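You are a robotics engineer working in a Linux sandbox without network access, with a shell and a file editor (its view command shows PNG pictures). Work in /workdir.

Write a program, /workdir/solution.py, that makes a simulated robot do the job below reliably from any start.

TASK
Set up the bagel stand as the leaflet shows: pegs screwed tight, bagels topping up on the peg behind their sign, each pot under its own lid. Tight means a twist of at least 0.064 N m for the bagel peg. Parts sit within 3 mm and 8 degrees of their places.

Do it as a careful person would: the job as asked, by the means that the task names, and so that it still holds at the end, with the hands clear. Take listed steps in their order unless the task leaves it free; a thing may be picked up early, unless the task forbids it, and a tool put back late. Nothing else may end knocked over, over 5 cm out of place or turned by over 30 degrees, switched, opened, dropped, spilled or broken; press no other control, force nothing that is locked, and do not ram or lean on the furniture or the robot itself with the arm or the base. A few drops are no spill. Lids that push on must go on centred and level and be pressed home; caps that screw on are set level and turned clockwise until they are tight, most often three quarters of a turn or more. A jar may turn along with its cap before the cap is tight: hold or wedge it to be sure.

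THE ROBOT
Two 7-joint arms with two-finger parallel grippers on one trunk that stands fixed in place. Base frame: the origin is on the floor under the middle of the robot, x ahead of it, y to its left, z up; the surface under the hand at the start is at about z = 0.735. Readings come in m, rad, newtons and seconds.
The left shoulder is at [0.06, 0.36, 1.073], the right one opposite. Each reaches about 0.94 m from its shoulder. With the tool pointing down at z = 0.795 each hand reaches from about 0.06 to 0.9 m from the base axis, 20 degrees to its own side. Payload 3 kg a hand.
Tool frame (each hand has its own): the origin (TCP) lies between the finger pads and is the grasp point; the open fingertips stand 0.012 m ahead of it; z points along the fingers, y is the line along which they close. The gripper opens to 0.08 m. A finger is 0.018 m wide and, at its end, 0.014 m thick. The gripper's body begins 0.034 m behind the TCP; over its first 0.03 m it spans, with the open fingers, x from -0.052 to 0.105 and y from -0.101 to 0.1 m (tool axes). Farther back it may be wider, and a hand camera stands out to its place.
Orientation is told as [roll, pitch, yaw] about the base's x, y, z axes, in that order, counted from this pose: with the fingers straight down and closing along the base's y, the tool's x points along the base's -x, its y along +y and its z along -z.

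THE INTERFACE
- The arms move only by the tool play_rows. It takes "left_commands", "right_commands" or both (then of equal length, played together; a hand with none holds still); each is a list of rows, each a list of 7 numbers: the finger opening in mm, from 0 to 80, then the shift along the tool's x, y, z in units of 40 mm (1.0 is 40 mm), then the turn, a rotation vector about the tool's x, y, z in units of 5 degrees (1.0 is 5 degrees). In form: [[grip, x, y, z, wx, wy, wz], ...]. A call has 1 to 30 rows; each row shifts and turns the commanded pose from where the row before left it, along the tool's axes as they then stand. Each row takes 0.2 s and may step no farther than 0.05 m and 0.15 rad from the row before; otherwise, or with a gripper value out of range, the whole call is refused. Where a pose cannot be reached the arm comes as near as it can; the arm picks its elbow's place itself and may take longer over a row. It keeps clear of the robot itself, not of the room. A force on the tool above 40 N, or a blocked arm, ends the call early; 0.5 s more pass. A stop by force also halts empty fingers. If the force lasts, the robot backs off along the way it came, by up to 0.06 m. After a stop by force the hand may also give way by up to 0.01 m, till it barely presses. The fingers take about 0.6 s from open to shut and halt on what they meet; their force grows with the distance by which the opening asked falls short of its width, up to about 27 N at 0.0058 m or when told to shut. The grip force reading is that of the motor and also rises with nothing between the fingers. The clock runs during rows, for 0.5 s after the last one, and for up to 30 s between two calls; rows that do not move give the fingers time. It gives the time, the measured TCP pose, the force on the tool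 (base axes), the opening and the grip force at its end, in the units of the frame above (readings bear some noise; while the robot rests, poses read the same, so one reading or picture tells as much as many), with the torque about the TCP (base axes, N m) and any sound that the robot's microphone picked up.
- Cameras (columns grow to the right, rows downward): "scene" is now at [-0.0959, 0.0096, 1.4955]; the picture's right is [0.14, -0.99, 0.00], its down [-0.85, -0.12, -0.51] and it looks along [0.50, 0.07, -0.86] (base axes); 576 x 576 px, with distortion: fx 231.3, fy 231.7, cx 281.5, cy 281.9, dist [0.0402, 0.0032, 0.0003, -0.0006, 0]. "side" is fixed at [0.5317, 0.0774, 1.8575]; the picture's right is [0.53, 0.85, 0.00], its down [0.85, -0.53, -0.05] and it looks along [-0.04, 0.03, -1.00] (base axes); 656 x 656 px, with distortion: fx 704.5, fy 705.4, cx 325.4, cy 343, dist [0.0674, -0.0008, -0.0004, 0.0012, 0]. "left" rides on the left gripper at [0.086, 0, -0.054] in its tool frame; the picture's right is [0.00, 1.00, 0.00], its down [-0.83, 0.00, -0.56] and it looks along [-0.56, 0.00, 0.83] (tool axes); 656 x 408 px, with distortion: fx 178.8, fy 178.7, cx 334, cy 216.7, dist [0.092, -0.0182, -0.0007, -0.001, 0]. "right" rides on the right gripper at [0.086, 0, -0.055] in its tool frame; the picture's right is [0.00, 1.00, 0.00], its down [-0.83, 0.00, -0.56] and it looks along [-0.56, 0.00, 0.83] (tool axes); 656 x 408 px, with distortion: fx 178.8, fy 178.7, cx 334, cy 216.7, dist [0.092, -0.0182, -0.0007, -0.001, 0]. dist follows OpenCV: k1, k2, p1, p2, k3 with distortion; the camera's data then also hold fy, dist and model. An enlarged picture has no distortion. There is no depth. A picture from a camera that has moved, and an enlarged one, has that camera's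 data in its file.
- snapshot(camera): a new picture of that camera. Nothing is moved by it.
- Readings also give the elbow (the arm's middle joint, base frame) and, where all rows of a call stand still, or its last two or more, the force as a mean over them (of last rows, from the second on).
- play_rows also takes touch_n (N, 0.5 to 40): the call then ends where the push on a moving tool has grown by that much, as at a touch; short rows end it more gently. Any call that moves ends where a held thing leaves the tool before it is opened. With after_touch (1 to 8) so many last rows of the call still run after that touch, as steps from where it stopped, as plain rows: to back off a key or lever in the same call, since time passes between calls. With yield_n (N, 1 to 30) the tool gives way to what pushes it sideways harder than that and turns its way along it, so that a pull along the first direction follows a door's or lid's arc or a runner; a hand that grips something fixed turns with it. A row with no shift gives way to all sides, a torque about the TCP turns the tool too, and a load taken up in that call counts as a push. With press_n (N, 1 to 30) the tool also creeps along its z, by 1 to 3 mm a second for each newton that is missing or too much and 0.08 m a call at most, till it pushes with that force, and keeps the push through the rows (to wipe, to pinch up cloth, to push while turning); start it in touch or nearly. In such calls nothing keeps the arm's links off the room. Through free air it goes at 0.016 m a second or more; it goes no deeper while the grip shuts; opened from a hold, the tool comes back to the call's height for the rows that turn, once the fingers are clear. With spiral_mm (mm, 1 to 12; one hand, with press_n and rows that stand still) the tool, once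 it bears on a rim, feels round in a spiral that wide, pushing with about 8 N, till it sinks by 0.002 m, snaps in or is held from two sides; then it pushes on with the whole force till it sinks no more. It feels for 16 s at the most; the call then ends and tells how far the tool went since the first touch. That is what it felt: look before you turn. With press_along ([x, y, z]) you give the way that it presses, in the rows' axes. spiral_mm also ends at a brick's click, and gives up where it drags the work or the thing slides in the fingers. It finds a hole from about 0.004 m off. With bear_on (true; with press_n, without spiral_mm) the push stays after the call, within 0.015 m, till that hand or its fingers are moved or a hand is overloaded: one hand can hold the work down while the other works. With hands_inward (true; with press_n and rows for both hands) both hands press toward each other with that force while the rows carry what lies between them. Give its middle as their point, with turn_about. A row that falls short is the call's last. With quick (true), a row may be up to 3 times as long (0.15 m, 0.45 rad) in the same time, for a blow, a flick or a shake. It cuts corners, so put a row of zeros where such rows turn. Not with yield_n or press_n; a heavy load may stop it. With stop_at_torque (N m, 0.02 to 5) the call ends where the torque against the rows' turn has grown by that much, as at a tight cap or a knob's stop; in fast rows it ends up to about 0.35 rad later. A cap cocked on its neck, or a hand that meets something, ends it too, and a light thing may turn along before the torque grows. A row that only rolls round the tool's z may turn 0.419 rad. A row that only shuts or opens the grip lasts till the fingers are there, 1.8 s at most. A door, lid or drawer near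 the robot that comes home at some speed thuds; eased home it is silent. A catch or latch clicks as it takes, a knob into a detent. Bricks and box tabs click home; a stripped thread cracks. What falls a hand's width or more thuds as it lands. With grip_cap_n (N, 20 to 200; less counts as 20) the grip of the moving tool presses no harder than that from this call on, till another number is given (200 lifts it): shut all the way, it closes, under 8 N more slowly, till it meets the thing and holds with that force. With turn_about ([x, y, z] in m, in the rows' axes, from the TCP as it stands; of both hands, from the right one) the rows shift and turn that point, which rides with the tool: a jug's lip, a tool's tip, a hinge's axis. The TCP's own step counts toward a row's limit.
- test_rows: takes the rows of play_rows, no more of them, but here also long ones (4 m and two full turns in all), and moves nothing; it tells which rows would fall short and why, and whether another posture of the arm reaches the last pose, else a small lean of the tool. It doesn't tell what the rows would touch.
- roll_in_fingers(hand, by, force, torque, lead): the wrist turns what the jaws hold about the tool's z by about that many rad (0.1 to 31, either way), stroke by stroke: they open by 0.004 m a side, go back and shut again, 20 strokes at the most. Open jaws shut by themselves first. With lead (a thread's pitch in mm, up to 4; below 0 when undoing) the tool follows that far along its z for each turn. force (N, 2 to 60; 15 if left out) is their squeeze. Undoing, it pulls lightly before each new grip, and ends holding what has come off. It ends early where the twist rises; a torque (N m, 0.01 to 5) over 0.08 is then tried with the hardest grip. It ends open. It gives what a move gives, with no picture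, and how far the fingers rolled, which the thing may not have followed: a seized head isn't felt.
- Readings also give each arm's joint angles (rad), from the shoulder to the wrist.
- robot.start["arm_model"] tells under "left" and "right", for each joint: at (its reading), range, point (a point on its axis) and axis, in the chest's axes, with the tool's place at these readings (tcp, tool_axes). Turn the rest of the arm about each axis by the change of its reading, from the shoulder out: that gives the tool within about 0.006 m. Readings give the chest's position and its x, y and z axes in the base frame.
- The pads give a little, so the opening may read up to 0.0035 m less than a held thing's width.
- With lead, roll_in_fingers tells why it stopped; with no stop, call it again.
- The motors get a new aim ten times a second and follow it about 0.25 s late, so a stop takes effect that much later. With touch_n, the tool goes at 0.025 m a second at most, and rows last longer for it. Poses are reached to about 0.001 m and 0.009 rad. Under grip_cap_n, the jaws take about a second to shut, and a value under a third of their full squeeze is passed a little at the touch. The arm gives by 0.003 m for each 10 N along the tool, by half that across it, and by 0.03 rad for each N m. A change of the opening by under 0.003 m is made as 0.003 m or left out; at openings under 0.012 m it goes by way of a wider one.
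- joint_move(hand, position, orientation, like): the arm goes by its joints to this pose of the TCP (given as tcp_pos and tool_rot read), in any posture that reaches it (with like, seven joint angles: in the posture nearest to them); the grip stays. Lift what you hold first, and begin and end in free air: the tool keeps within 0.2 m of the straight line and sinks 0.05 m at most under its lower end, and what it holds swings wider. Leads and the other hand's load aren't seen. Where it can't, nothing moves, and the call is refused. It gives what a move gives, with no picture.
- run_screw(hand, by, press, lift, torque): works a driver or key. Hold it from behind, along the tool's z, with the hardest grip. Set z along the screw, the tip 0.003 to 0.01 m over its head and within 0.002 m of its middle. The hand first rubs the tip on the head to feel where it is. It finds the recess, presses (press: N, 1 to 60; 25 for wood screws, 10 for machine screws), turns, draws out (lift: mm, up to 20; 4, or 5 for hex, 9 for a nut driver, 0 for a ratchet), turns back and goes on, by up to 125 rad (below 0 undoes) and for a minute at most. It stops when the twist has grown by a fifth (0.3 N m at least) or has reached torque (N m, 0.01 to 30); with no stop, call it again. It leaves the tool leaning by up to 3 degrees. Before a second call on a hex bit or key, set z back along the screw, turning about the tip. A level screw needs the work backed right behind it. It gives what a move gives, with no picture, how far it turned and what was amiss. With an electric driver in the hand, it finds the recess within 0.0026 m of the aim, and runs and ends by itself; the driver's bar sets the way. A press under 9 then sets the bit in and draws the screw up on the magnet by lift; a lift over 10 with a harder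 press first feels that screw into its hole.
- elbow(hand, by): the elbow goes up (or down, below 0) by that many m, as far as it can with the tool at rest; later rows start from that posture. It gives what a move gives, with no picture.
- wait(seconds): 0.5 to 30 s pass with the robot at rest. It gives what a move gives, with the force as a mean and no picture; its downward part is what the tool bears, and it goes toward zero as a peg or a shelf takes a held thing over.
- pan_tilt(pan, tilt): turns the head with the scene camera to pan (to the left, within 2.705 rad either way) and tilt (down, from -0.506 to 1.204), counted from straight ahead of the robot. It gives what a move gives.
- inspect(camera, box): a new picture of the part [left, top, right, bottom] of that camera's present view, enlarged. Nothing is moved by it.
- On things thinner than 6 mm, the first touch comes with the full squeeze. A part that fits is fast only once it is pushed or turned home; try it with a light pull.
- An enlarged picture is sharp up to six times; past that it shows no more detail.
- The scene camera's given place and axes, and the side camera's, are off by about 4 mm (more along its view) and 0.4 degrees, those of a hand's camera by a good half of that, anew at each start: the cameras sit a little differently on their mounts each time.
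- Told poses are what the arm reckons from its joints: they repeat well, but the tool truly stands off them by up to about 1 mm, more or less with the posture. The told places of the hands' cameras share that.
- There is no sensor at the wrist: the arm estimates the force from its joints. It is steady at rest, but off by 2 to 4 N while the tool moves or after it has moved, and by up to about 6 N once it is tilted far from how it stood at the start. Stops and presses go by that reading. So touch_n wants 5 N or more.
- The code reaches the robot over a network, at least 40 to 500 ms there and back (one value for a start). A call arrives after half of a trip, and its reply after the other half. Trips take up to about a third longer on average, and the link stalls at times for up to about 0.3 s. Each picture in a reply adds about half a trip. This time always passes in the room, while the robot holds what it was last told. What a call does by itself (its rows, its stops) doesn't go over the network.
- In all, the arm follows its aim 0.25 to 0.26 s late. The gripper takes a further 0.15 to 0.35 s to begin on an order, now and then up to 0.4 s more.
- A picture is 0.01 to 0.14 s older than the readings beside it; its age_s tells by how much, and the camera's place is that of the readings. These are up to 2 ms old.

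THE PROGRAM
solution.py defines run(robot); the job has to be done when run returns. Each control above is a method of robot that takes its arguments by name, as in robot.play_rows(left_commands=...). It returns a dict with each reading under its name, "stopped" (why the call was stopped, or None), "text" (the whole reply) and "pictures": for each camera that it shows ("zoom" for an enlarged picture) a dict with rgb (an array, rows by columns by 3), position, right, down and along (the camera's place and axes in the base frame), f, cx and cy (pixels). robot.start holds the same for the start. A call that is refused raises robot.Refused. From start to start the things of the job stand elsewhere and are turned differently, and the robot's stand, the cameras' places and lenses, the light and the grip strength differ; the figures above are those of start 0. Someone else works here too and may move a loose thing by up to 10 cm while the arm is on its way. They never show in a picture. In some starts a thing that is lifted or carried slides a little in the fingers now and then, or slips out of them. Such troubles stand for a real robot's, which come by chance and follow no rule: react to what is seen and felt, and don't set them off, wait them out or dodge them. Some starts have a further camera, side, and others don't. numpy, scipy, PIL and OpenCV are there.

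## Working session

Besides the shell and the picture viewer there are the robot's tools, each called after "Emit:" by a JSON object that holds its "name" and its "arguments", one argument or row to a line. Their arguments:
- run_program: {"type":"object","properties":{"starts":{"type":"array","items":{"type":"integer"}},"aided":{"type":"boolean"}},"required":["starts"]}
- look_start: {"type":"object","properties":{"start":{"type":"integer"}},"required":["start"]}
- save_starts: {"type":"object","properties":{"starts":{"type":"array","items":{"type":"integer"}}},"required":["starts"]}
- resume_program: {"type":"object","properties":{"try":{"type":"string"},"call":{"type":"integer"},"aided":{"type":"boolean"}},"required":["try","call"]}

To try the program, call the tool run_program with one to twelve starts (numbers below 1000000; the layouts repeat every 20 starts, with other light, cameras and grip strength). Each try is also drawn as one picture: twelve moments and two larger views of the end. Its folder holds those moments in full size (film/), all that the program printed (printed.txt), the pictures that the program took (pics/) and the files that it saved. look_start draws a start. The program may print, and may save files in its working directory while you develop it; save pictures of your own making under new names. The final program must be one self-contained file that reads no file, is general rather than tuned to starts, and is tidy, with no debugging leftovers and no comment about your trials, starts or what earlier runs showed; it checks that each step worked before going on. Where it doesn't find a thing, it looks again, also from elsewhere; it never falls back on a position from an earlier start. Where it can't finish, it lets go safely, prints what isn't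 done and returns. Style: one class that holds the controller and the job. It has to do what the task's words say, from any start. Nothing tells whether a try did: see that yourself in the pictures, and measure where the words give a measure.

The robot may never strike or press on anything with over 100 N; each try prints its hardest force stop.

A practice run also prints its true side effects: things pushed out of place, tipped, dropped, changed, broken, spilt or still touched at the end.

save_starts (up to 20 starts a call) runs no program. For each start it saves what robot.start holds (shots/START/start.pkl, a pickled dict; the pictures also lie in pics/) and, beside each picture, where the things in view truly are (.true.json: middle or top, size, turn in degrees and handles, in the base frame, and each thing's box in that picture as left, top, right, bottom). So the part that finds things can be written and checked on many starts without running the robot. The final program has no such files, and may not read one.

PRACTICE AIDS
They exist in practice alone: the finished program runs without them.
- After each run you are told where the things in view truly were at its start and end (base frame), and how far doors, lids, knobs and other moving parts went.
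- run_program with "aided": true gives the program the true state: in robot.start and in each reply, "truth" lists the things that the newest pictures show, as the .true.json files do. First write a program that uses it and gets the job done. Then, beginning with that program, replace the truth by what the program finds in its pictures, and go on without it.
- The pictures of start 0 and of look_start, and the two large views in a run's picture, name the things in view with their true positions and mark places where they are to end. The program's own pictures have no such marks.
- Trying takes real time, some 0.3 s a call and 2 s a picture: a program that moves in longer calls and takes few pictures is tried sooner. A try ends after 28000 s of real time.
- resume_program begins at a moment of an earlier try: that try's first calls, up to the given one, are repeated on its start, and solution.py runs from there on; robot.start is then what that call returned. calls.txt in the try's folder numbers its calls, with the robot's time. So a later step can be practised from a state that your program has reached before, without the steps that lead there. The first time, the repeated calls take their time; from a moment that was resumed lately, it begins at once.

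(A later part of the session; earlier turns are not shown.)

```bash
cd /workdir; sed -n 361,700p dev/job.py
```

```text
                  for view in views for lie in LIES[thing.kind] for rise in (0, 27 * MM)[:len(views)]]
        starts = [start for start in starts if start[0] is not None]
        if thing.kind == "pot":
            starts += [(overturned(thing.shape, pose), rise) for pose, rise in starts if pose[2, 2] < 0.5]
        best = (0.8, None)
        for start, rise in starts:
            for freedom in (1,) if rise else (0, 1):
                pose = start
                for doubt, reach in ((1, 12 * MM), (0.5, 4 * MM)):
                    doubts = doubt * np.array([8 * MM, 8 * MM, 8 * MM * freedom]), doubt * 15 * DEG * np.r_[freedom, freedom, 1]
                    share, pose = self.fitted(views, thing, pose, *doubts, reach)
                trial = new_thing(thing.kind, thing.colour, pose)
                matches, sights = np.array([match_of(view, trial, in_front(view, trial, self.things(thing))) for view in views]).T
                merit = share + matches @ sights / (sights.sum() + 0.1) - 0.08 * freedom
                self.note("fallen", thing.kind, len(views), float(merit), float(share), freedom, rise, middle_of(trial), pose[:3, 2])
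                if merit > best[0] and sights.mean() > 0.4 and foot_of(trial) > TABLE - 4 * MM:
                    best = (merit, pose)
        if best[1] is not None:
            thing.pose = best[1]
        return best[1] is not None

    def examine(self, thing):
        """Looks from three sides at a thing that was dropped, and finds where and how it lies."""
        hand = min(SIDES, key=lambda hand: length(middle_of(thing) - SHOULDERS[hand]) - 0.1 * (hand == self.busy_hand))
        self.make_way_for(hand)
        views = [self.look_from(hand, middle_of(thing), 0.14, SIDES[hand] * 45 * DEG, 0.24)]
        self.locate(views, thing, 0.15)
        views += [self.look_from(hand, middle_of(thing), 0.14, SIDES[hand] * turn * DEG, 0.14) for turn in (-10, 100)]
        if not self.locate(views, thing, 0.15):
            thing.pose = None
            raise RuntimeError("it is not where it was")
        toppings = [topping_of(view, thing, self.around(thing)) for view in views if thing.kind == "bagel"]
        lettering = sum(lettering_of(view, thing) for view in views if thing.kind == "sign")
        thing.flavour = max(filter(None, toppings), key=toppings.count, default=thing.flavour)
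        if thing.flavour == "plain" or lettering < 0:
            thing.pose = overturned(thing.shape, thing.pose)
        floor = self.support(middle_of(thing)[None])[0]
        thing.state = "askew" if lie_of(thing)[1] > 7 * DEG or abs(foot_of(thing) - floor) > 3 * MM else "standing"
        self.note("examined", thing.kind, thing.state, toppings, float(lettering), middle_of(thing), float(lie_of(thing)[1] / DEG), float((foot_of(thing) - floor) / MM))
        if thing.state == "standing":
            thing.pose = upright(np.r_[thing.pose[:2, 3], floor], yaw_of(thing.pose))
        for view in views:
            self.refresh(view)

    def find_table(self, view):
        """Notes the table's outline and where it is bare."""
        green = cv2.morphologyEx((likeness(view, "table") > 0.5).astype(np.uint8), cv2.MORPH_OPEN, np.ones((3, 3)))
        outlines = cv2.findContours(green, cv2.RETR_EXTERNAL, cv2.CHAIN_APPROX_SIMPLE)[0]
        if green.mean() < 0.01:
            raise RuntimeError("the table is not to be seen")
        corners = cv2.approxPolyDP(cv2.convexHull(max(outlines, key=cv2.contourArea)), 2, True)[:, 0].astype(float)
        self.outline = view.table = on_level(view, corners, TABLE)
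        self.table = convex(np.vstack([self.outline - UP, self.outline + UP]))
        spots = self.spots(15 * MM)
        self.bare = spots[sample(cv2.erode(green, np.ones((7, 7))), project(view, spots)[None])[0] > 0]

    def survey(self):
        """Finds the table and all that is on it with the head's camera, then the board with the hands' cameras."""
        self.surveyed = False
        for hand in SIDES:
            self.move(hand, [shifted(self.tool(hand), (REST[hand][2, 3] - self.tool(hand)[2, 3]) * UP)])
            self.rest(hand)
        wide = self.look("scene", np.array([0.6, 0.17, TABLE]), 0.75)
        self.find_table(wide)
        for thing in self.fixtures + self.loose():
            thing.pose, thing.state = None, "standing" if thing.state == "standing" else "dropped"
        for fixture in self.fixtures:
            self.locate([wide], fixture)
        if any(fixture.pose is None for fixture in self.fixtures):
            self.search(lambda: all(fixture.pose is not None for fixture in self.fixtures), 0.32)
            for hand in SIDES:
                self.rest(hand)
        self.move_board(self.board.pose)
        views = [self.look("scene", np.array([0.58, y, TABLE]), 0.38) for y in (-0.13, 0.2, 0.52)]
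        for part in self.loose():
            if part.pose is None and part.state == "standing":
                self.locate(views, part)
        for view in views:
            self.read_toppings(view)
        for hand in SIDES:
            self.calibrate(hand)
        self.surveyed = True

    def search(self, found, height):
        """Looks all over the table with the hands' cameras till something is found."""
        points = self.spots(0.2)
        if self.tray.pose is not None:
            points = np.vstack([middle_of(self.tray), points])
        for point in points:
            hand = "left" if point[1] > 0.1 else "right"
            self.make_way_for(hand)
            view = self.look_from(hand, point, height, SIDES[hand] * 45 * DEG, 1.3 * height)
            self.refresh(view)
            self.read_toppings(view)
            if found():
                return
        raise RuntimeError("it is nowhere to be seen")

    def look_from(self, hand, point, height, twist, radius):
        """Takes the hand to a free pose above a point, with the wrist turned so, and looks at the point."""
        inward = unit((SHOULDERS[hand] - point) * [1, 1, 0])
        yaw = bearing(-inward) + twist - SIDES[hand] * 45 * DEG
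        ahead = 0.675 * (height + 0.054) - 0.086
        tool = tool_pose(point + height * UP - ahead * np.array([np.cos(yaw), np.sin(yaw), 0]), yaw)
        pieces, points = hand_pieces(80 * MM), self.obstacles()
        for _ in range(25):
            if strain_of(hand, tool) < np.inf and clearance(hand, tool, pieces, points, TABLE) > 25 * MM:
                break
            tool = shifted(tool, 0.02 * inward * np.sign(length(posture_of(hand, tool).wrist) - 0.3))
        self.succeeds("looking", self.travel, hand, tool)
        return self.look(hand, point, radius)

    def calibrate(self, hand):
        """Looks at the board from three sides, which tells its pose and how the camera sits on the hand."""
        self.make_way_for(hand)
        views = [self.look_from(hand, middle_of(self.board), height, SIDES[hand] * turn * DEG, 0.26)
                 for turn, height in ((45, 0.17), (-10, 0.13), (100, 0.13))]
        self.learn_table_tone(hand, views)
        fit_edges(views, self.board, self.around(self.board), [15 * MM, 15 * MM, 0], [0, 0, 2 * DEG], 18 * MM)
        for reach in (8 * MM, 2 * MM):
            share = fit_edges(views, self.board, self.around(self.board), [8 * MM, 8 * MM, 0.3 * MM],
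                              [0, 0, 2 * DEG], reach, mount=[3 * MM] * 3 + [0.4 * DEG, 0.4 * DEG, 0])
        self.note("calibrated", hand, float(share))
        if share < 0.55:
            raise RuntimeError("the board is not as it seemed")
        self.cameras[hand].mount = inverse(views[0].tool) @ views[0].pose
        self.move_board(self.board.pose)

    def loose(self):
        return [part for part in self.parts if not part.placed and not (self.load and self.load.thing is part)]

    def refresh(self, view):
        """Brings the loose things in a hand's picture up to date."""
        strayed = [fixture for fixture in self.fixtures if fixture.pose is None]
        for thing in self.loose():
            if thing.pose is None:
                strayed.append(thing)
            elif thing.state == "standing":
                match, sight = match_of(view, thing, self.things(thing))
                nearer = length(view.pose[:3, 3] - thing.pose[:3, 3]) < 0.75 * thing.seen_from
                if sight > 0.6 and (nearer or match < 0.5) and not self.locate([view], thing, 0.02):
                    strayed.append(thing)
        for thing in strayed:
            self.locate([view], thing, None if thing.pose is None else 0.13)

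    def read_toppings(self, view):
        for bagel in self.loose():
            if bagel.kind == "bagel" and bagel.pose is not None and bagel.state == "standing":
                bagel.flavour = topping_of(view, bagel, self.around(bagel)) or bagel.flavour

    def move_board(self, pose):
        """Notes a new pose of the board; what is set up on it goes along."""
        self.board.pose = upright(np.r_[pose[:2, 3], TABLE], yaw_of(pose))
        for step in self.steps:
            if step.thing:
                step.thing.pose = self.board.pose @ step.place

    def measure_board(self, view, near):
        """The board's pose as this picture shows it round a point."""
        trial = new_thing("board", "board", self.board.pose)
        share = fit_edges([view], trial, self.around(self.board), [2 * MM, 2 * MM, 0.7 * MM],
                          [0.1 * DEG, 0.1 * DEG, 0.6 * DEG], 3 * MM, near)
        self.note("board", float(share), (trial.pose[:3, 3] - self.board.pose[:3, 3]) / MM, (yaw_of(trial.pose) - yaw_of(self.board.pose)) / DEG)
        if share < 0.55:
            self.surveyed = False
            raise RuntimeError("the board is not where it was")
        self.move_board(trial.pose)
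        return trial.pose

    def load_by_colour(self, view):
        """The pose between the fingers in which the load's colours match best, however it has slid or swung."""
        thing, soft, found = self.load.thing, self.load.thing.kind == "bagel", []
        evidence = evidence_for(view, thing, self.things(thing))
        slides = np.array([(x, 0, z) for x in range(-12, 13, 3) for z in range(-9, 25, 3)]) * MM
        for pitch in [0] if soft else np.arange(-40, 41, 5) * DEG:
            pose = view.tool @ frame(spin([0, pitch, 0])) @ inverse(self.load.grasp)
            origins = pose[:3, 3] + slides @ view.tool[:3, :3].T * [1, 1, not soft]
            totals = agreement(view, thing.shape, evidence, pose[:3, :3], origins)[0]
            found.append((totals.max(), frame(pose[:3, :3], origins[totals.argmax()])))
        return max(found, key=lambda entry: entry[0])[1]

    def measure_load(self, view):
        """Finds how the held thing sits in the fingers, where it may have slid or swung; False if that fails."""
        load, thing, others = self.load, self.load.thing, self.around(self.load.thing)
        if len(visible_edges(view, thing, others)[0]) < 0.75 * len(visible_edges(view, thing, [])[0]):
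            self.note("load hidden")
            return True
        soft, grip = thing.kind == "bagel", upright(view.tool[:3, 3], yaw_of(view.tool))
        held, swung = view.tool @ inverse(load.grasp), self.load_by_colour(view)
        starts = [(held, 0.6, 0)] + [(shifted(held, rise * MM * UP), 0.6, 0.03) for rise in (2.5, -2.5) if not soft]
        trials = []
        for thing.pose, doubt, penalty in starts + [(swung, 2, 0.2 if thing.kind == "sign" else 0.1)]:
            for reach in (5 * MM if soft or doubt > 1 else 3 * MM, 1.7 * MM):
                share = fit_edges([view], thing, others, np.array([doubt, doubt, 0.2 if soft else 2]) * MM,
                                  np.array([1, 2, 1]) * doubt * DEG * (not soft), reach, grip=grip)
            trials.append((share - penalty, thing.pose))
        share, pose = max(trials, key=lambda trial: trial[0])
        thing.pose = pose
        self.note("load", *[float(t[0]) for t in trials], float(match_of(view, thing, self.things(thing))[0]), (inverse(view.tool) @ pose @ load.taken)[:3, 3] / MM, spin_of((inverse(view.tool) @ pose @ load.taken)[:3, :3]) / DEG)
        if share > 0.45:
            load.grasp = inverse(pose) @ view.tool
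        thing.pose = view.tool @ inverse(load.grasp)
        return share > 0.45 or soft

    # ------------------------------------------------------------ planning

    def obstacles(self, *but):
        held = [self.load.thing] if self.load else []
        points = np.vstack([np.zeros((0, 3))] + [apply(thing.pose, thing.shape.cloud)
                                                 for thing in self.things(*held, *but)])
        return points[points[:, 2] > TABLE + 5 * MM]

    def site(self, thing, pose, any_turn=False):
        """A pose of a thing: all the poses that are as good, and what the hand has to keep clear of there."""
        middle = apply(pose, thing.shape.height / 2 * UP)
        every = 1 if any_turn else 24 if abs(pose[2, 2]) < 0.99 else 12 if thing.kind == "sign" else 1
        floor = self.support(middle[None])[0]
        under = [other for other in self.parts if other.placed and length(other.pose[:2, 3] - middle[:2]) < 10 * MM]
        points = self.obstacles(thing, *under)
        return Record(pose=pose, poses=upright(middle) @ TURNS[::every] @ shifted(pose, -middle), floor=floor,
                      points=points[(length(points[:, :2] - middle[:2]) < 0.33) & (points[:, 2] > floor + MM)])

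    def best_tool(self, hand, site, grasp, opening):
        """The merit (zero at best) and the pose of the tool that holds a thing at a site with the most room."""
        tools = site.poses @ grasp
        costs = (np.maximum(strain_of(hand, tools), strain_of(hand, frame(origin=0.08 * UP) @ tools))
                 + abs(twist_of(hand, tools) - twist_of(hand, self.tool(hand))) / 1.5 + (1 + tools[:, 2, 2]) * 25)
        costs[floor_room(hand, tools, site.floor) < 1.5 * MM] = np.inf
        pieces, best = hand_pieces(opening), (-np.inf, None)
        for cost, tool in zip(np.sort(costs), tools[np.argsort(costs)]):
            if -cost > best[0] and not any(hand == other and np.allclose(tool[:2], pose[:2], atol=0.02)
                                           for other, pose in self.shunned):
                room = clearance(hand, tool, pieces, site.points, site.floor)
                eye = apply(tool, self.cameras[hand].mount[:3, 3]) + 15 * MM * UP
                merit = -cost - 15 * max(1 - room / ROOMY, 0) ** 2 - 5 * (not in_sight(eye, site.pose[:3, 3], site.points))
                if room > 1.5 * MM and merit > best[0]:
                    best = (merit, tool)
        return best

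    def holds(self, thing, site, room, tilts=TILTS):
        """For each hand and grasp that can be used at a site: its merit, its tool pose and the thing's width."""
        found = {}
        for hand in SIDES:
            for tilt in tilts:
                for (rank, turn), (grasp, width) in grasps_of(thing, tilt * DEG).items():
                    merit, tool = self.best_tool(hand, site, grasp, width + 2 * room)
                    if tool is not None:
                        found[hand, tilt, rank, turn] = Record(merit=merit - rank / 4, hand=hand, tool=tool, width=width,
                                                               opening=width + 2 * room)
        return found

    def picks(self, thing):
        """The holds on a thing where it is: with the fingers well apart, or else just clear of it."""
        site = self.site(thing, thing.pose)
        return self.holds(thing, site, 8 * MM) or self.holds(thing, site, 3.5 * MM)

    def in_the_way(self, things):
        """The loose neighbours of these things, if they leave the fingers no room round any of them."""
        if any(self.picks(thing) for thing in things):
            return []
        return [other for other in self.loose() if other.pose is not None and other.state == "standing"
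                and 0 < min((length(middle_of(other) - middle_of(thing)) for thing in things), default=0) < 0.08]

    def best_transfer(self, picks, puts):
        plans = [Record(merit=pick.merit + puts[key].merit - (pick.hand != self.busy_hand), pick=pick, put=puts[key])
                 for key, pick in picks.items() if key in puts]
        return max(plans, key=lambda plan: plan.merit, default=Record(merit=-np.inf))

    def free_spots(self, thing, towards, shoulders):
        """Bare places on the table in reach of these shoulders, those with room on the way to a point first."""
        spots = self.spots(25 * MM)
        spots = spots[(distance_to_pieces([self.table], spots) < -50 * MM)
                      & np.all([length((spots - shoulder)[:, :2]) < 0.77 for shoulder in shoulders], axis=0)]
        room = cKDTree(self.obstacles(thing)[:, :2]).query(spots[:, :2])[0]
        spots, room = spots[room > 45 * MM], room[room > 45 * MM]
        detour = length(spots - middle_of(thing)) + length(spots - towards) / 2
        return spots[np.argsort(detour - 6 * np.minimum(room, 0.08))]

    def ways_aside(self, thing):
        """The holds with which a thing can be stood on a bare place, or at least be turned that way."""
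        (hinge, tip), (most, drop) = lie_of(thing), RIGHTING[thing.kind]
        turn = spin(-min(tip, most * DEG) * hinge) @ thing.pose[:3, :3]
        puts = {}
        for shoulder in SHOULDERS.values():
            for spot in self.free_spots(thing, shoulder, [shoulder])[:42:7]:
                pose = laid(thing.shape, turn, spot + drop * MM * (tip > most * DEG) * UP)
                for key, put in self.holds(thing, self.site(thing, pose, True), 8 * MM).items():
                    puts[key] = max(put, puts.get(key, put), key=lambda hold: hold.merit)
        return puts

    def plan(self, thing, step):
        """How to bring a thing to its place, or (askew, or with no step) to stand it aside: at once, or by way of
        a spot from where that can be done."""
        picks, aside = self.picks(thing), step is None or thing.state == "askew"
        goal, fall = thing.pose if aside else self.board.pose @ step.place, 0
        if aside:
            puts, leeway = self.ways_aside(thing) if picks else {}, 26
            turns = TURNS[::2 if abs(thing.pose[2, 2]) < 0.99 else 24, :3, :3] @ thing.pose[:3, :3]
        else:
            puts, leeway = self.holds(thing, self.site(thing, goal), 4 * MM, step.tilts), 10
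            turns = resting_turns(thing.kind)[::2]
            if not puts and step.fall:
                puts, fall = self.holds(thing, self.site(thing, shifted(goal, step.fall * UP)), 4 * MM), step.fall
        best, enough = self.best_transfer(picks, puts), max((put.merit for put in puts.values()), default=-np.inf) - leeway
        best.via = None
        for spot in self.free_spots(thing, goal[:3, 3], SHOULDERS.values())[:24:3] if best.merit < enough and picks else ():
            for turn in turns:
                site = self.site(thing, laid(thing.shape, turn, spot))
                halts = self.holds(thing, site, 8 * MM)
                plan = self.best_transfer(picks, halts)
                plan.merit += self.best_transfer(halts, puts).merit - 3
                if plan.merit > best.merit:
                    best, plan.via = plan, site.pose
            if best.merit > enough:
                break
        best.thing, best.fall, best.final = thing, fall, best.via is None and not aside
        return best

    # ------------------------------------------------------------ handling

    def choose(self, things, step):
        """The best plan for one of these things that the arm can follow."""
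        for _ in range(8):
            plan = max((self.plan(thing, step) for thing in things), key=lambda plan: plan.merit, default=None)
            if plan is None or plan.merit == -np.inf:
                break
            self.make_way_for(plan.pick.hand)
            if self.reaches(plan.pick.hand, plan.pick.tool) and self.reaches(plan.put.hand, plan.put.tool):
                return plan
        raise RuntimeError("no hand can bring it to its place")

    def fetch(self, step):
        """Takes up a thing for this step, or one that is in its way; returns the plan for it."""
        for thing in self.candidates(step):
            if thing.state != "standing":
                self.examine(thing)
        self.unwind(self.busy_hand)
        things = self.candidates(step)
        if neighbours := self.in_the_way(things):
            things, step = neighbours, None
```

```bash
cd /workdir; sed -n 701,1013p dev/job.py; cat dev/dbg.py dev/xa.py
```

```text
        plan = self.choose(things, step)
        thing = plan.thing
        for _ in range(5):
            hand, tool = plan.pick.hand, plan.pick.tool
            self.note("plan", hand, float(plan.merit), "via", None if plan.via is None else plan.via[:2, 3], "pick", tool[:3, 3], twist_of(hand, tool) / DEG, np.arcsin(-tool[2, 0]) / DEG,
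                      "put", plan.put.tool[:3, 3], twist_of(hand, plan.put.tool) / DEG)
            self.opening[hand] = plan.pick.opening
            clear = top_of(thing) + 14 * MM - tool[2, 3]
            self.travel(hand, shifted(tool, (clear + 55 * MM) * UP))
            view = self.look(hand, middle_of(thing), 0.18)
            if thing.state == "askew":
                match, sight = match_of(view, thing, self.things(thing))
                self.note("askew", float(match), float(sight))
                if sight > 0.5 and match < -0.3:
                    raise RuntimeError("it is not where it was")
                self.take(plan, tool, clear)
                return plan
            self.refresh(view)
            if not (self.locate([view], thing, 0.012) or self.locate([view], thing, 0.13)):
                thing.state = "dropped"
                raise RuntimeError("it is not where it was")
            self.read_toppings(view)
            if step and step.label not in (thing.colour, thing.flavour):
                thing.state = "dropped" if thing.flavour == "plain" else "standing"
                raise RuntimeError("that one has another topping")
            plan = self.choose([thing], step)
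            if plan.pick.hand == hand and is_close(plan.pick.tool, tool, 15 * MM, 20 * DEG):
                tool = self.close_in(plan, clear)
                if tool is not None:
                    self.take(plan, tool, clear)
                    return plan
        raise RuntimeError("it could not be taken")

    def close_in(self, plan, clear):
        """Looks once more from just above a thing; returns the tool's pose for it, or None if it has moved."""
        hand, thing, tool = plan.pick.hand, plan.thing, plan.pick.tool
        grip = apply(inverse(thing.pose), tool[:3, 3])
        self.opening[hand] = plan.pick.opening
        self.move_freely(hand, [shifted(tool, (clear + 6 * MM) * UP)])
        seen = self.locate([self.look(hand, middle_of(thing), 0.085)], thing, 0.006)
        if seen and length(apply(thing.pose, grip) - tool[:3, 3]) < 5 * MM:
            return frame(tool[:3, :3], apply(thing.pose, grip))
        self.move_freely(hand, [shifted(self.tool(hand), 50 * MM * UP)])
        return None

    def take(self, plan, tool, clear):
        """Goes down over a thing, grips it and lifts it."""
        hand, thing = plan.pick.hand, plan.thing
        if (self.move(hand, [shifted(tool, clear * UP), shifted(tool, 3 * MM * UP)], touch_n=6)
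                or self.move(hand, [tool], pace=MM, touch_n=6)):
            self.note("touched", (self.tool(hand)[:3, 3] - tool[:3, 3]) / MM)
            if self.tool(hand)[2, 3] - tool[2, 3] > 8 * MM:
                self.shunned.append((hand, tool))
                raise RuntimeError("the fingers met something on their way down")
        grasp = inverse(thing.pose) @ self.tool(hand)
        self.load = Record(hand=hand, thing=thing, width=plan.pick.width, grasp=grasp, taken=grasp, source=thing.pose)
        if thing.kind == "bagel":
            self.cradle(hand, plan.pick.width)
        else:
            self.set_fingers(hand, 0)
        self.note("grip", self.state[hand + "_gripper_width"] / MM, self.state[hand + "_gripper_force"], (self.tool(hand)[:3, 3] - tool[:3, 3]) / MM)
        if not self.is_holding():
            raise RuntimeError("the fingers missed it")
        self.move_freely(hand, [shifted(self.tool(hand), self.lift_for(thing) * UP)])
        if thing.state == "standing":
            self.check_load(self.look(hand, middle_of(thing), 0.085))

    @staticmethod
    def lift_for(thing):
        """Things are carried low, so that they stay upright if they slip; one to be turned needs room for that."""
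        return 20 * MM if thing.state == "standing" else 40 * MM

    def cradle(self, hand, width):
        """Grips a soft thing lightly. The jaws' least step, made from just clear of it, goes past what is asked;
        asked for less than its width, they would squeeze with 20 N."""
        for wanted in (2.8, 2.3, 2, 1.6, 1.2, 1, 1, 1):
            self.set_fingers(hand, width + 0.8 * MM)
            clear, touch = self.grip(hand)
            for step in (1.9 * MM, 2.2 * MM, 2.6 * MM) if touch < 0.6 else ():
                self.set_fingers(hand, clear - step)
                if self.grip(hand)[0] < clear - MM:
                    break
            first = self.grip(hand)[1]
            self.call("wait", seconds=0.5 if first < 7 else 1.5)
            held, force = self.grip(hand)
            self.note("cradle", width / MM, clear / MM, touch, held / MM, first, force)
            if touch < 0.6 and wanted < (first + force) / 2 < 7 and force > 1:
                self.opening[hand] = held - 0.3 * MM
                return
            width = max(held, clear - 3 * MM) + min(force, 3) * 0.4 * MM
            self.set_fingers(hand, width + 6.5 * MM)

    def grip(self, hand):
        return self.state[hand + "_gripper_width"], self.state[hand + "_gripper_force"]

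    def is_holding(self):
        for _ in range(3):
            width, force = self.grip(self.load.hand)
            if -7 * MM < width - self.load.width < 2.5 * MM and force > 0.45:
                return True
            self.call("wait", seconds=0.5)
        return False

    def check_load(self, view):
        """Makes sure that the load is still held, and well enough to be put in its place."""
        if not self.is_holding():
            raise RuntimeError("it slipped out of the fingers")
        lean = 3 * DEG if self.load.thing.kind == "peg" else 10 * DEG
        if not (self.measure_load(view) and is_close(self.load.grasp, self.load.taken, 5 * MM, 25 * DEG)
                and length(self.load.grasp[2, :3] - self.load.taken[2, :3]) < lean):
            raise RuntimeError("it slid in the fingers")

    def tool_for(self, goal):
        """The tool's pose that brings the load to the goal with the least turn."""
        thing = self.load.thing
        turn = wrap(2 * (yaw_of(thing.pose) - yaw_of(goal))) / 2 if thing.kind == "sign" else 0
        return upright(goal[:3, 3], yaw_of(thing.pose) - turn) @ self.load.grasp

    def let_go(self):
        """Opens the fingers and draws the hand up and clear."""
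        hand, thing, width = self.load.hand, self.load.thing, self.load.width
        self.load = None
        self.set_fingers(hand, max(width, self.state[hand + "_gripper_width"]) + 8 * MM)
        if self.tool(hand)[2, 2] > -np.cos(50 * DEG):
            self.move(hand, [shifted(self.tool(hand), 10 * MM * UP - 35 * MM * self.tool(hand)[:3, 2])], touch_n=8)
        tool = self.tool(hand)
        self.move(hand, [shifted(tool, max(top_of(thing) + 45 * MM - tool[2, 3], 45 * MM) * UP)])

    def set_down(self, spot):
        """Stands the load on the table, in about this pose."""
        hand, thing = self.load.hand, self.load.thing
        tool = spot @ self.load.taken
        self.travel(hand, shifted(tool, self.lift_for(thing) * UP))
        if thing.state == "standing" and self.is_holding() and self.measure_load(self.look(hand, middle_of(thing), 0.085)):
            level, site = self.tool_for(spot), self.site(thing, spot)
            if clearance(hand, level, hand_pieces(self.load.width + 8 * MM), site.points, site.floor) > 2 * MM:
                tool = level
        self.move(hand, [shifted(tool, max(self.tool(hand)[2, 3] - tool[2, 3], 8 * MM) * UP),
                         shifted(tool, -0.5 * MM * UP)], touch_n=5)
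        if thing.state == "standing":
            thing.pose = upright(np.r_[thing.pose[:2, 3], spot[2, 3]], yaw_of(thing.pose))
        else:
            thing.state = "dropped"
        self.let_go()

    def aim(self, step):
        """Measures the load and the board in one picture; returns the tool's pose that joins them."""
        entry = apply(self.board.pose, step.place[:3, 3] + step.depth * UP)
        view = self.look(self.load.hand, (entry + middle_of(self.load.thing)) / 2, 0.12)
        self.check_load(view)
        return self.tool_for(self.measure_board(view, entry) @ step.place)

    def insert(self, plan, step):
        """Lowers the load into its place; where it stands on the rim, feels for the place close by."""
        hand = self.load.hand
        self.travel(hand, shifted(plan.put.tool, (step.hover + 16 * MM - plan.fall) * UP))
        self.move_freely(hand, [shifted(self.aim(step), step.hover * UP)])
        for aside in FEELS:
            tool = shifted(self.aim(step), self.board.pose[:3, :3] @ aside)
            shade = SIGN_SHADE if step.kind == "sign" else BAGEL_SHADE * tool[2, 0] * (step.kind == "bagel")
            tool = shifted(tool, -shade * tool[:3, 0] * [1, 1, 0])
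            halts = [step.depth + 3 * MM] + [plan.fall + 4 * MM] * (step.kind == "bagel")
            self.note("entry", aside / MM)
            stopped = (any(self.settle(hand, shifted(tool, height * UP)) for height in halts)
                       or self.move(hand, [shifted(tool, (plan.fall - step.beyond) * UP)], pace=1.5 * MM, touch_n=5))
            self.note("seated", bool(stopped), (self.tool(hand)[:3, 3] - tool[:3, 3]) / MM, np.array(self.state[hand + "_force"]))
            if not self.is_holding():
                raise RuntimeError("it slipped out of the fingers")
            short = self.tool(hand)[2, 3] - tool[2, 3]
            if short < step.slack + plan.fall:
                return
            self.move_freely(hand, [shifted(self.tool(hand), (step.hover + MM - short) * UP)])
        raise RuntimeError("it does not go into its place")

    def screw(self, hand):
        """Turns the peg on its stud till the twist rises at once, then once more with the fingers shut hard."""
        for _ in range(7):
            reply = self.call("roll_in_fingers", hand=hand, by=12, torque=PEG_TORQUE, lead=1.0)
            self.note("roll", self.tool(hand)[:3, 3], reply["fingers rolled"], reply["strokes"])
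            if reply["stopped"] and reply["fingers rolled"] < 2:
                break
        else:
            raise RuntimeError("it does not get tight")
        ahead = np.clip(twist_of(hand, self.tool(hand)) + 2.3, 0, 1.6)
        self.move_freely(hand, [self.tool(hand) @ upright((0, 0, 0), ahead - 1.6)])
        self.set_fingers(hand, 0)
        self.call("play_rows", **{hand + "_commands": [[0, 0, 0, 0, 0, 0, 0.1 / (5 * DEG)]] * 16})

    def press(self, hand):
        before = self.tool(hand)[2, 3]
        self.call("play_rows", **{hand + "_commands": [[self.opening[hand] / MM, 0, 0, 0, 0, 0, 0]] * 8}, press_n=15,
                  press_along=(-self.tool(hand)[2, :3]).tolist())
        self.note("pressed", (self.tool(hand)[2, 3] - before) / MM, np.array(self.state[hand + "_force"]))

    def sits(self, views, thing, step):
        """Whether these pictures, each set right by the board in it, show a thing in its place."""
        boards = [self.measure_board(view, middle_of(thing)) for view in views]
        for view, board in zip(views, boards):
            view.pose, view.tool = (self.board.pose @ inverse(board) @ pose for pose in (view.pose, view.tool))
        share, pose = self.fitted(views, thing, thing.pose, [2 * MM, 2 * MM, 3 * MM], [2 * DEG] * 3, 6 * MM)
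        offset = inverse(thing.pose) @ pose
        self.note("placed", step.name, float(share), len(views), 0, offset[:3, 3] / MM, spin_of(offset[:3, :3]) / DEG)
        shift, turn = (4 * MM, 3 * DEG) if thing.kind == "sign" else (5.5 * MM, 6 * DEG)
        return share > SURE[thing.kind] - 0.05 * (len(views) - 1) and is_close(pose, thing.pose, shift, turn)

    def confirm(self, hand, thing, step, in_doubt=False):
        """Looks at a thing that should be in its place now, in doubt from three sides; if it is, the step is done."""
        thing.placed, thing.state, thing.pose, step.thing = True, "standing", self.board.pose @ step.place, thing
        views = [self.look(hand, middle_of(thing), 0.12)]
        if not in_doubt and self.sits(views, thing, step):
            return
        views += [self.look_from(hand, middle_of(thing), 0.1, SIDES[hand] * turn * DEG, 0.13) for turn in (100, -10)]
        if self.sits(views, thing, step):
            return
        if thing.kind != "peg":
            thing.placed, thing.state, step.thing = False, "dropped", None
        raise RuntimeError("it does not sit in its place")

    # ------------------------------------------------------------ the steps

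    @staticmethod
    def make_steps():
        def step(kind, label, place, rise, depth, tilts=TILTS, after=None):
            return Record(kind=kind, label=label, name=f"{label} {kind}", place=upright(place + rise * MM * UP),
                          depth=depth * MM, beyond=0 if kind == "bagel" else 2 * MM, tilts=tilts, after=after,
                          hover=(depth + (14 if kind == "sign" else 6)) * MM, slack=SLACK[kind] * MM,
                          fall=(53 - rise) * MM * (kind == "bagel"), thing=None, tries=0)

        steps = [step("peg", "beech", stud, 0, 8, (0,)) for stud in STUDS]
        for rise, tilts in ((13, PAST_PEG), (33, PAST_PEG), (53, TILTS)):
            steps += [step("bagel", flavour, stud, rise, 95 - rise, tilts, below)
                      for flavour, stud, below in zip(FLAVOURS, STUDS, steps[-3:])]
        steps += [step("sign", flavour, slot, -SLOT_DEPTH, SLOT_DEPTH) for flavour, slot in zip(FLAVOURS, SLOTS)]
        steps += [step("pot", colour, well, -WELL_DEPTH, WELL_DEPTH) for colour, well in zip(POT_COLOURS, WELLS)]
        return steps + [step("lid", colour, well, 28 - WELL_DEPTH, 6, after=pot)
                        for colour, well, pot in zip(POT_COLOURS, WELLS, steps[-2:])]

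    def candidates(self, step):
        """The things that may do for a step. One that has fallen comes first, as it may lie in the way."""
        things = [thing for thing in self.loose() if thing.kind == step.kind
                  and (step.label in (thing.colour, thing.flavour) or thing.flavour == "plain")]
        fallen = [thing for thing in things if thing.state != "standing" and step.tries < 5]
        return [thing for thing in fallen or things if thing.pose is not None]

    def do_step(self, step):
        if not self.candidates(step):
            self.search(lambda: self.candidates(step), 0.2)
        for _ in range(7):
            plan = self.fetch(step)
            if plan.final:
                break
            self.set_down(plan.put.tool @ inverse(self.load.taken))
        else:
            raise RuntimeError("it cannot be brought nearer")
        hand = plan.pick.hand
        self.insert(plan, step)
        if step.kind == "peg":
            plan.thing.placed, step.tries = True, MOST_TRIES  # once it is on its thread it must not be pulled
            self.screw(hand)
        if step.kind == "lid":
            self.press(hand)
        self.let_go()
        self.confirm(hand, plan.thing, step)

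    def put_back(self):
        """Stands the load where it came from, or else lowers it where it is."""
        try:
            self.set_down(self.load.source)
        except self.troubles:
            if self.load and self.is_holding():
                tool = self.tool(self.load.hand)
                self.move(self.load.hand, [shifted(tool, (TABLE + 15 * MM - tool[2, 3]) * UP)], touch_n=5)

    def recover(self, step):
        """Puts back what the hand still holds, sees whether what it lost fell into place, and draws it clear."""
        if self.load and not self.load.thing.placed and self.is_holding():
            self.put_back()
        if self.load:
            hand, thing, spot = self.load.hand, self.load.thing, middle_of(self.load.thing)
            thing.pose, thing.state = upright(np.r_[spot[:2], self.support(spot[None])], yaw_of(thing.pose)), "dropped"
            self.let_go()
            if step.kind != "peg" and length(spot[:2] - (self.board.pose @ step.place)[:2, 3]) < 15 * MM:
                self.confirm(hand, thing, step, in_doubt=True)
        elif self.busy_hand:
            tool = self.tool(self.busy_hand)
            self.move(self.busy_hand, [shifted(tool, max(TABLE + 0.14 - tool[2, 3], 0) * UP)])

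    def succeeds(self, name, action, *arguments, **options):
        try:
            action(*arguments, **options)
            return True
        except self.troubles as trouble:
            self.report(f"{name}: {trouble}")
            return False

    def next_step(self):
        return next((step for step in self.steps
                     if not step.thing and step.tries < MOST_TRIES and (step.after is None or step.after.thing)), None)

    def work(self):
        while step := self.next_step():
            if not self.surveyed and not any(self.succeeds("survey", self.survey) for _ in range(3)):
                break
            if step.tries in (0, 4):
                self.shunned = []
            step.tries += 1
            if not self.succeeds(step.name, self.do_step, step):
                self.succeeds(step.name, self.recover, step)
                self.surveyed &= step.tries != 4
        for hand in SIDES:
            self.succeeds("hands clear", self.rest, hand)
        missing = [step.name for step in self.steps if not step.thing]
        self.report("not done: " + ", ".join(missing) if missing else "the bagel stand is set up")


import pickle as _pk, time as _tm, traceback as _tb
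np.set_printoptions(precision=2, suppress=True)
class _P(_pk.Pickler):
    def persistent_id(self, o):
        for k, s in SHAPES.items():
            if o is s: return k
class _U(_pk.Unpickler):
    def persistent_load(self, k): return SHAPES[k]
def _fmt(x):
    if isinstance(x, np.ndarray): return "[" + " ".join("%.4g" % round(float(v), 4 if np.abs(x).max() < 1.2 else 1) for v in x.ravel()) + "]"
    return "%.3g" % x if isinstance(x, float) else x
class Debug(BagelStand):
    n = 0
    def __init__(self, robot, resume=None):
        if resume:
            self.__dict__ = _U(open("/workdir/runs/" + resume, "rb")).load()
            self.robot, self.state = robot, robot.start
        else:
            super().__init__(robot)
        self.f = open("log.txt", "w"); self.looks = {}
    def log(self, *a):
        print(self.n, "t=%.0f" % self.state.get("time", 0), *[_fmt(x) for x in a], file=self.f, flush=True)
    note = log
    def call(self, control, **k):
        self.n += 1
        r = super().call(control, **k)
        if r.get("stopped") or r.get("sound"): self.log(control, "STOPPED", str(r.get("stopped"))[:90], r.get("sound") or "")
        self.reply = r
        return r
    def look(self, name, point, radius):
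        v = super().look(name, point, radius)
        self.looks[self.n] = dict(name=name, pose=v.pose, tool=v.tool, width=self.state.get(name + "_gripper_width"), table=self.cameras[name].table,
            things=[(t.kind, t.colour, t.flavour, t.placed, None if t.pose is None else t.pose.copy()) for t in (self.leaflet, self.board, self.tray, *self.parts)], truth=self.reply.get("truth"))
        if len(self.looks) % 10 == 0: self.dump()
        return v
    def keep(self):
        _P(open("state_%d.pkl" % self.n, "wb")).dump({k: v for k, v in self.__dict__.items() if k not in ("robot", "state", "f", "looks", "reply")})
    def do_step(self, step):
        self.log("STEP", [s is step for s in self.steps].index(True), step.name); self.keep()
        return super().do_step(step)
    def report(self, text):
        self.log("REPORT", text)
        if "not done" in text or "set up" in text: print(text[:200])
        self.reports = getattr(self, "reports", 0) + 1
        if self.reports > 12: raise KeyError("too many troubles")
    def dump(self):
        _pk.dump(dict(looks=self.looks, table=None if self.table is None else self.table.corners, bare=self.bare, mounts={k: c.mount for k, c in self.cameras.items()}, tones={k: c.table for k, c in self.cameras.items()},
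            things=[(t.kind, t.colour, t.flavour, t.placed, t.pose) for t in (self.leaflet, self.board, self.tray, *self.parts)], truth=self.robot.start.get("truth")), open("looks.pkl", "wb"))
def run(robot):
    j = Debug(robot)
    try:
        j.work()
    except Exception:
        j.log("CRASH", _tb.format_exc()); print("CRASH")
    j.dump()
```

```bash
cd /workdir; ls runs | tail -30; for s in 134 136 146; do echo == $s; grep -n -B14 "fingers missed" runs/028_start$s/log.txt | grep -v "locate\|joints" | cut -c1-170; done
```

```text
023_start130
023_start131
024_start0
025_start107
025_start123
025_start124
025_start126
025_start128
025_start130
026_start102
026_start104
026_start106
027_start100
027_start101
027_start103
027_start105
027_start108
027_start109
028_start132
028_start133
028_start134
028_start135
028_start136
028_start137
028_start138
028_start139
028_start140
028_start141
028_start142
028_start146
== 134
159-194 t=556 play_rows STOPPED stopped in row 1 (left hand): the held thing left the tool; the commanded pose is now the  
160-195 t=557 cradle 60 60.8 0 58 1.3 0.9
161-198 t=561 play_rows STOPPED stopped in row 1 (left hand): the held thing left the tool; the commanded pose is now the  
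162-199 t=562 cradle 58.4 59.2 0.3 56.8 2.2 1.3
163-202 t=566 cradle 57.3 56.8 1.9 56.8 1.9 1.5
164-204 t=568 play_rows STOPPED stopped in row 1 (left hand): the held thing left the tool; the commanded pose is now the  
165-205 t=569 cradle 57.4 58.4 1.1 58 1.1 0.6
166-208 t=573 cradle 58.2 59.2 1.1 59.2 1.1 0.7
167-212 t=578 cradle 59.5 60.4 0.1 58.4 0.1 0.9
168-215 t=582 play_rows STOPPED stopped in row 1 (left hand): the held thing left the tool; the commanded pose is now the  
169-216 t=583 cradle 58.8 59.2 0.1 56.8 0.8 1
170-218 t=585 play_rows STOPPED stopped in row 1 (left hand): the held thing left the tool; the commanded pose is now the  
171-219 t=586 cradle 57.2 58 1.7 58 1.7 1
172-220 t=588 grip 64.8 0.1 [0.5617 -0.4248 1.088]
173:223 t=591 REPORT onion bagel: the fingers missed it
--
194-247 t=626 cradle 60 60.8 0 58 0.4 0.6
195-250 t=629 play_rows STOPPED stopped in row 1 (left hand): the held thing left the tool; the commanded pose is now the  
196-251 t=630 cradle 58.2 59.2 0.4 56.8 1.2 1.2
197-253 t=633 play_rows STOPPED stopped in row 1 (left hand): the held thing left the tool; the commanded pose is now the  
198-254 t=634 cradle 57.3 57.6 1.3 57.6 1.3 1.3
199-257 t=638 cradle 58.1 59.2 0.7 59.2 0.7 0.4
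200-261 t=643 cradle 59.4 60 0 57.2 0.8 0.6
201-264 t=647 cradle 57.4 58.4 1.1 58.4 1.1 0.7
202-267 t=650 play_rows STOPPED stopped in row 1 (left hand): the held thing left the tool; the commanded pose is now the  
203-268 t=651 cradle 58.7 59.2 0 56.8 1.2 1
204-270 t=654 play_rows STOPPED stopped in row 1 (left hand): the held thing left the tool; the commanded pose is now the  
205-271 t=655 cradle 57.2 58 1.3 58 1.3 1.2
206-272 t=656 grip 64.8 0 [-0 -0.3 1.4]
207:275 t=660 REPORT onion bagel: the fingers missed it
== 136
261-369 t=847 cradle 60 61.2 0.1 58.8 1.1 1.5
262-373 t=852 cradle 59.4 60.5 0.1 58.1 0.8 1.1
263-376 t=856 cradle 58.5 59.2 1 59.2 1 1.2
264-380 t=862 cradle 59.7 60.2 0 57.7 1 0.9
265-383 t=866 cradle 58.1 58.8 0.7 58.8 0.7 0.9
266-386 t=870 play_rows STOPPED stopped in row 1 (left hand): the held thing left the tool; the commanded pose is now the  
267-387 t=872 cradle 59.2 59.8 0.5 57 1.3 1
268-390 t=876 cradle 57.4 58.4 1 58.4 1 1
269-393 t=880 cradle 58.8 59.8 0.8 59.8 0.8 0.7
270-394 t=881 grip 66.8 0 [-0.3723 -0.2889 0.5836]
271:397 t=885 REPORT onion bagel: the fingers missed it
== 146
348-515 t=909 cradle 60 60.9 0 58.4 1.6 1.2
349-518 t=913 cradle 58.9 59.8 1.5 59.8 1.5 1.2
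350-523 t=918 play_rows STOPPED stopped in row 1 (left hand): the held thing left the tool; the commanded pose is now the  
351-524 t=919 cradle 60.3 60.9 0.1 58.4 1.1 1.6
352-527 t=922 play_rows STOPPED stopped in row 1 (left hand): the held thing left the tool; the commanded pose is now the  
353-528 t=924 cradle 59 60.3 0 52.1 7.9 7.1
354-531 t=927 cradle 58.5 59.8 0.9 59.8 0.9 0.9
355-536 t=933 play_rows STOPPED stopped in row 1 (left hand): the held thing left the tool; the commanded pose is now the  
356-537 t=934 cradle 60.2 60.9 0.1 58.2 1.4 0.8
357-540 t=938 play_rows STOPPED stopped in row 1 (left hand): the held thing left the tool; the commanded pose is now the  
358-541 t=940 cradle 58.5 59.4 0.5 57.5 10.1 0.8
359-544 t=944 cradle 57.8 58.8 1.1 58.8 1.1 1.2
360-545 t=945 grip 65.7 0 [0.4 -0 1.9]
361:548 t=948 REPORT onion bagel: the fingers missed it
```

```bash
cd /workdir; cat dev/s3.py; python dev/s3.py 028
```

```text
import sys,re,glob
import numpy as np
np.set_printoptions(precision=2,suppress=True,linewidth=160)
R=[];T=[];C=[]
for f in sorted(sum([glob.glob('runs/%s*/log.txt'%a) for a in sys.argv[1:]],[])):
    cur='';k=-1
    for l in open(f):
        w=l.split()
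        if len(w)<3: continue
        V=[np.array(x.split(),float) for x in re.findall(r'\[(.*?)\]',l)] if w[2] in('load','entry','seated','placed','touched','grip') else []
        if w[2]=='STEP': cur=w[5]; k=int(w[3]); nc=0
        if w[2]=='plan': hand=w[3]; tilt=-round(float(re.search(r'\] (\S+) (\S+) put',l).group(2))); nc=0
        if w[2]=='cradle': nc+=1
        if w[2]=='grip' and cur=='bagel': C.append(nc); T.append((tilt,V[0][2],touch)) if 0 else None
        if w[2]=='touched': T.append((f[14:17],cur,tilt,V[0][2]))
        if w[2]=='seated': seat=V[0]; st=w[3]
        if w[2]=='placed' and cur=='bagel': R.append((int(f[14:17]),k,tilt,float(w[5]),*V[0],*V[1][:2],*seat,st=='True'))
R=np.array(R)
for name,m in (('L1',R[:,1]<6),('L2',(R[:,1]>5)&(R[:,1]<9)),('L3',R[:,1]>8)):
    r=R[m]; d=np.hypot(r[:,4],r[:,5])
    print(name,len(r),'off pct50/90/max',np.percentile(d,[50,90,100]),'z',np.percentile(r[:,6],[5,50,95]),'seat z',np.percentile(r[:,11],[5,50,95]),'stopped',r[:,12].mean().round(2),'share',np.percentile(r[:,3],[5,50]))
print(R[np.hypot(R[:,4],R[:,5])>2.0])
print('cradle tries',np.bincount(C))
print(len(T),[t[1:] for t in T][:40])
L1 36 off pct50/90/max [0.76 1.23 1.44] z [-0.42  1.5   3.1 ] seat z [-0.34  0.24  0.85] stopped 0.03 share [0.59 0.73]
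L2 36 off pct50/90/max [0.75 1.3  1.55] z [-0.2   1.8   3.23] seat z [-0.56  0.14  1.21] stopped 0.0 share [0.56 0.68]
L3 36 off pct50/90/max [0.99 1.51 2.7 ] z [-0.27  0.92  2.52] seat z [-0.42  0.12  0.78] stopped 0.0 share [0.45 0.57]
[[137.    10.     0.     0.4   -2.7    0.1    0.9    0.7   -0.52  -0.42   0.43  -0.36   0.  ]]
cradle tries [ 0 11 49 21  9  8  8  2  6]
1 [('sign', -12, np.float64(2.6))]
```

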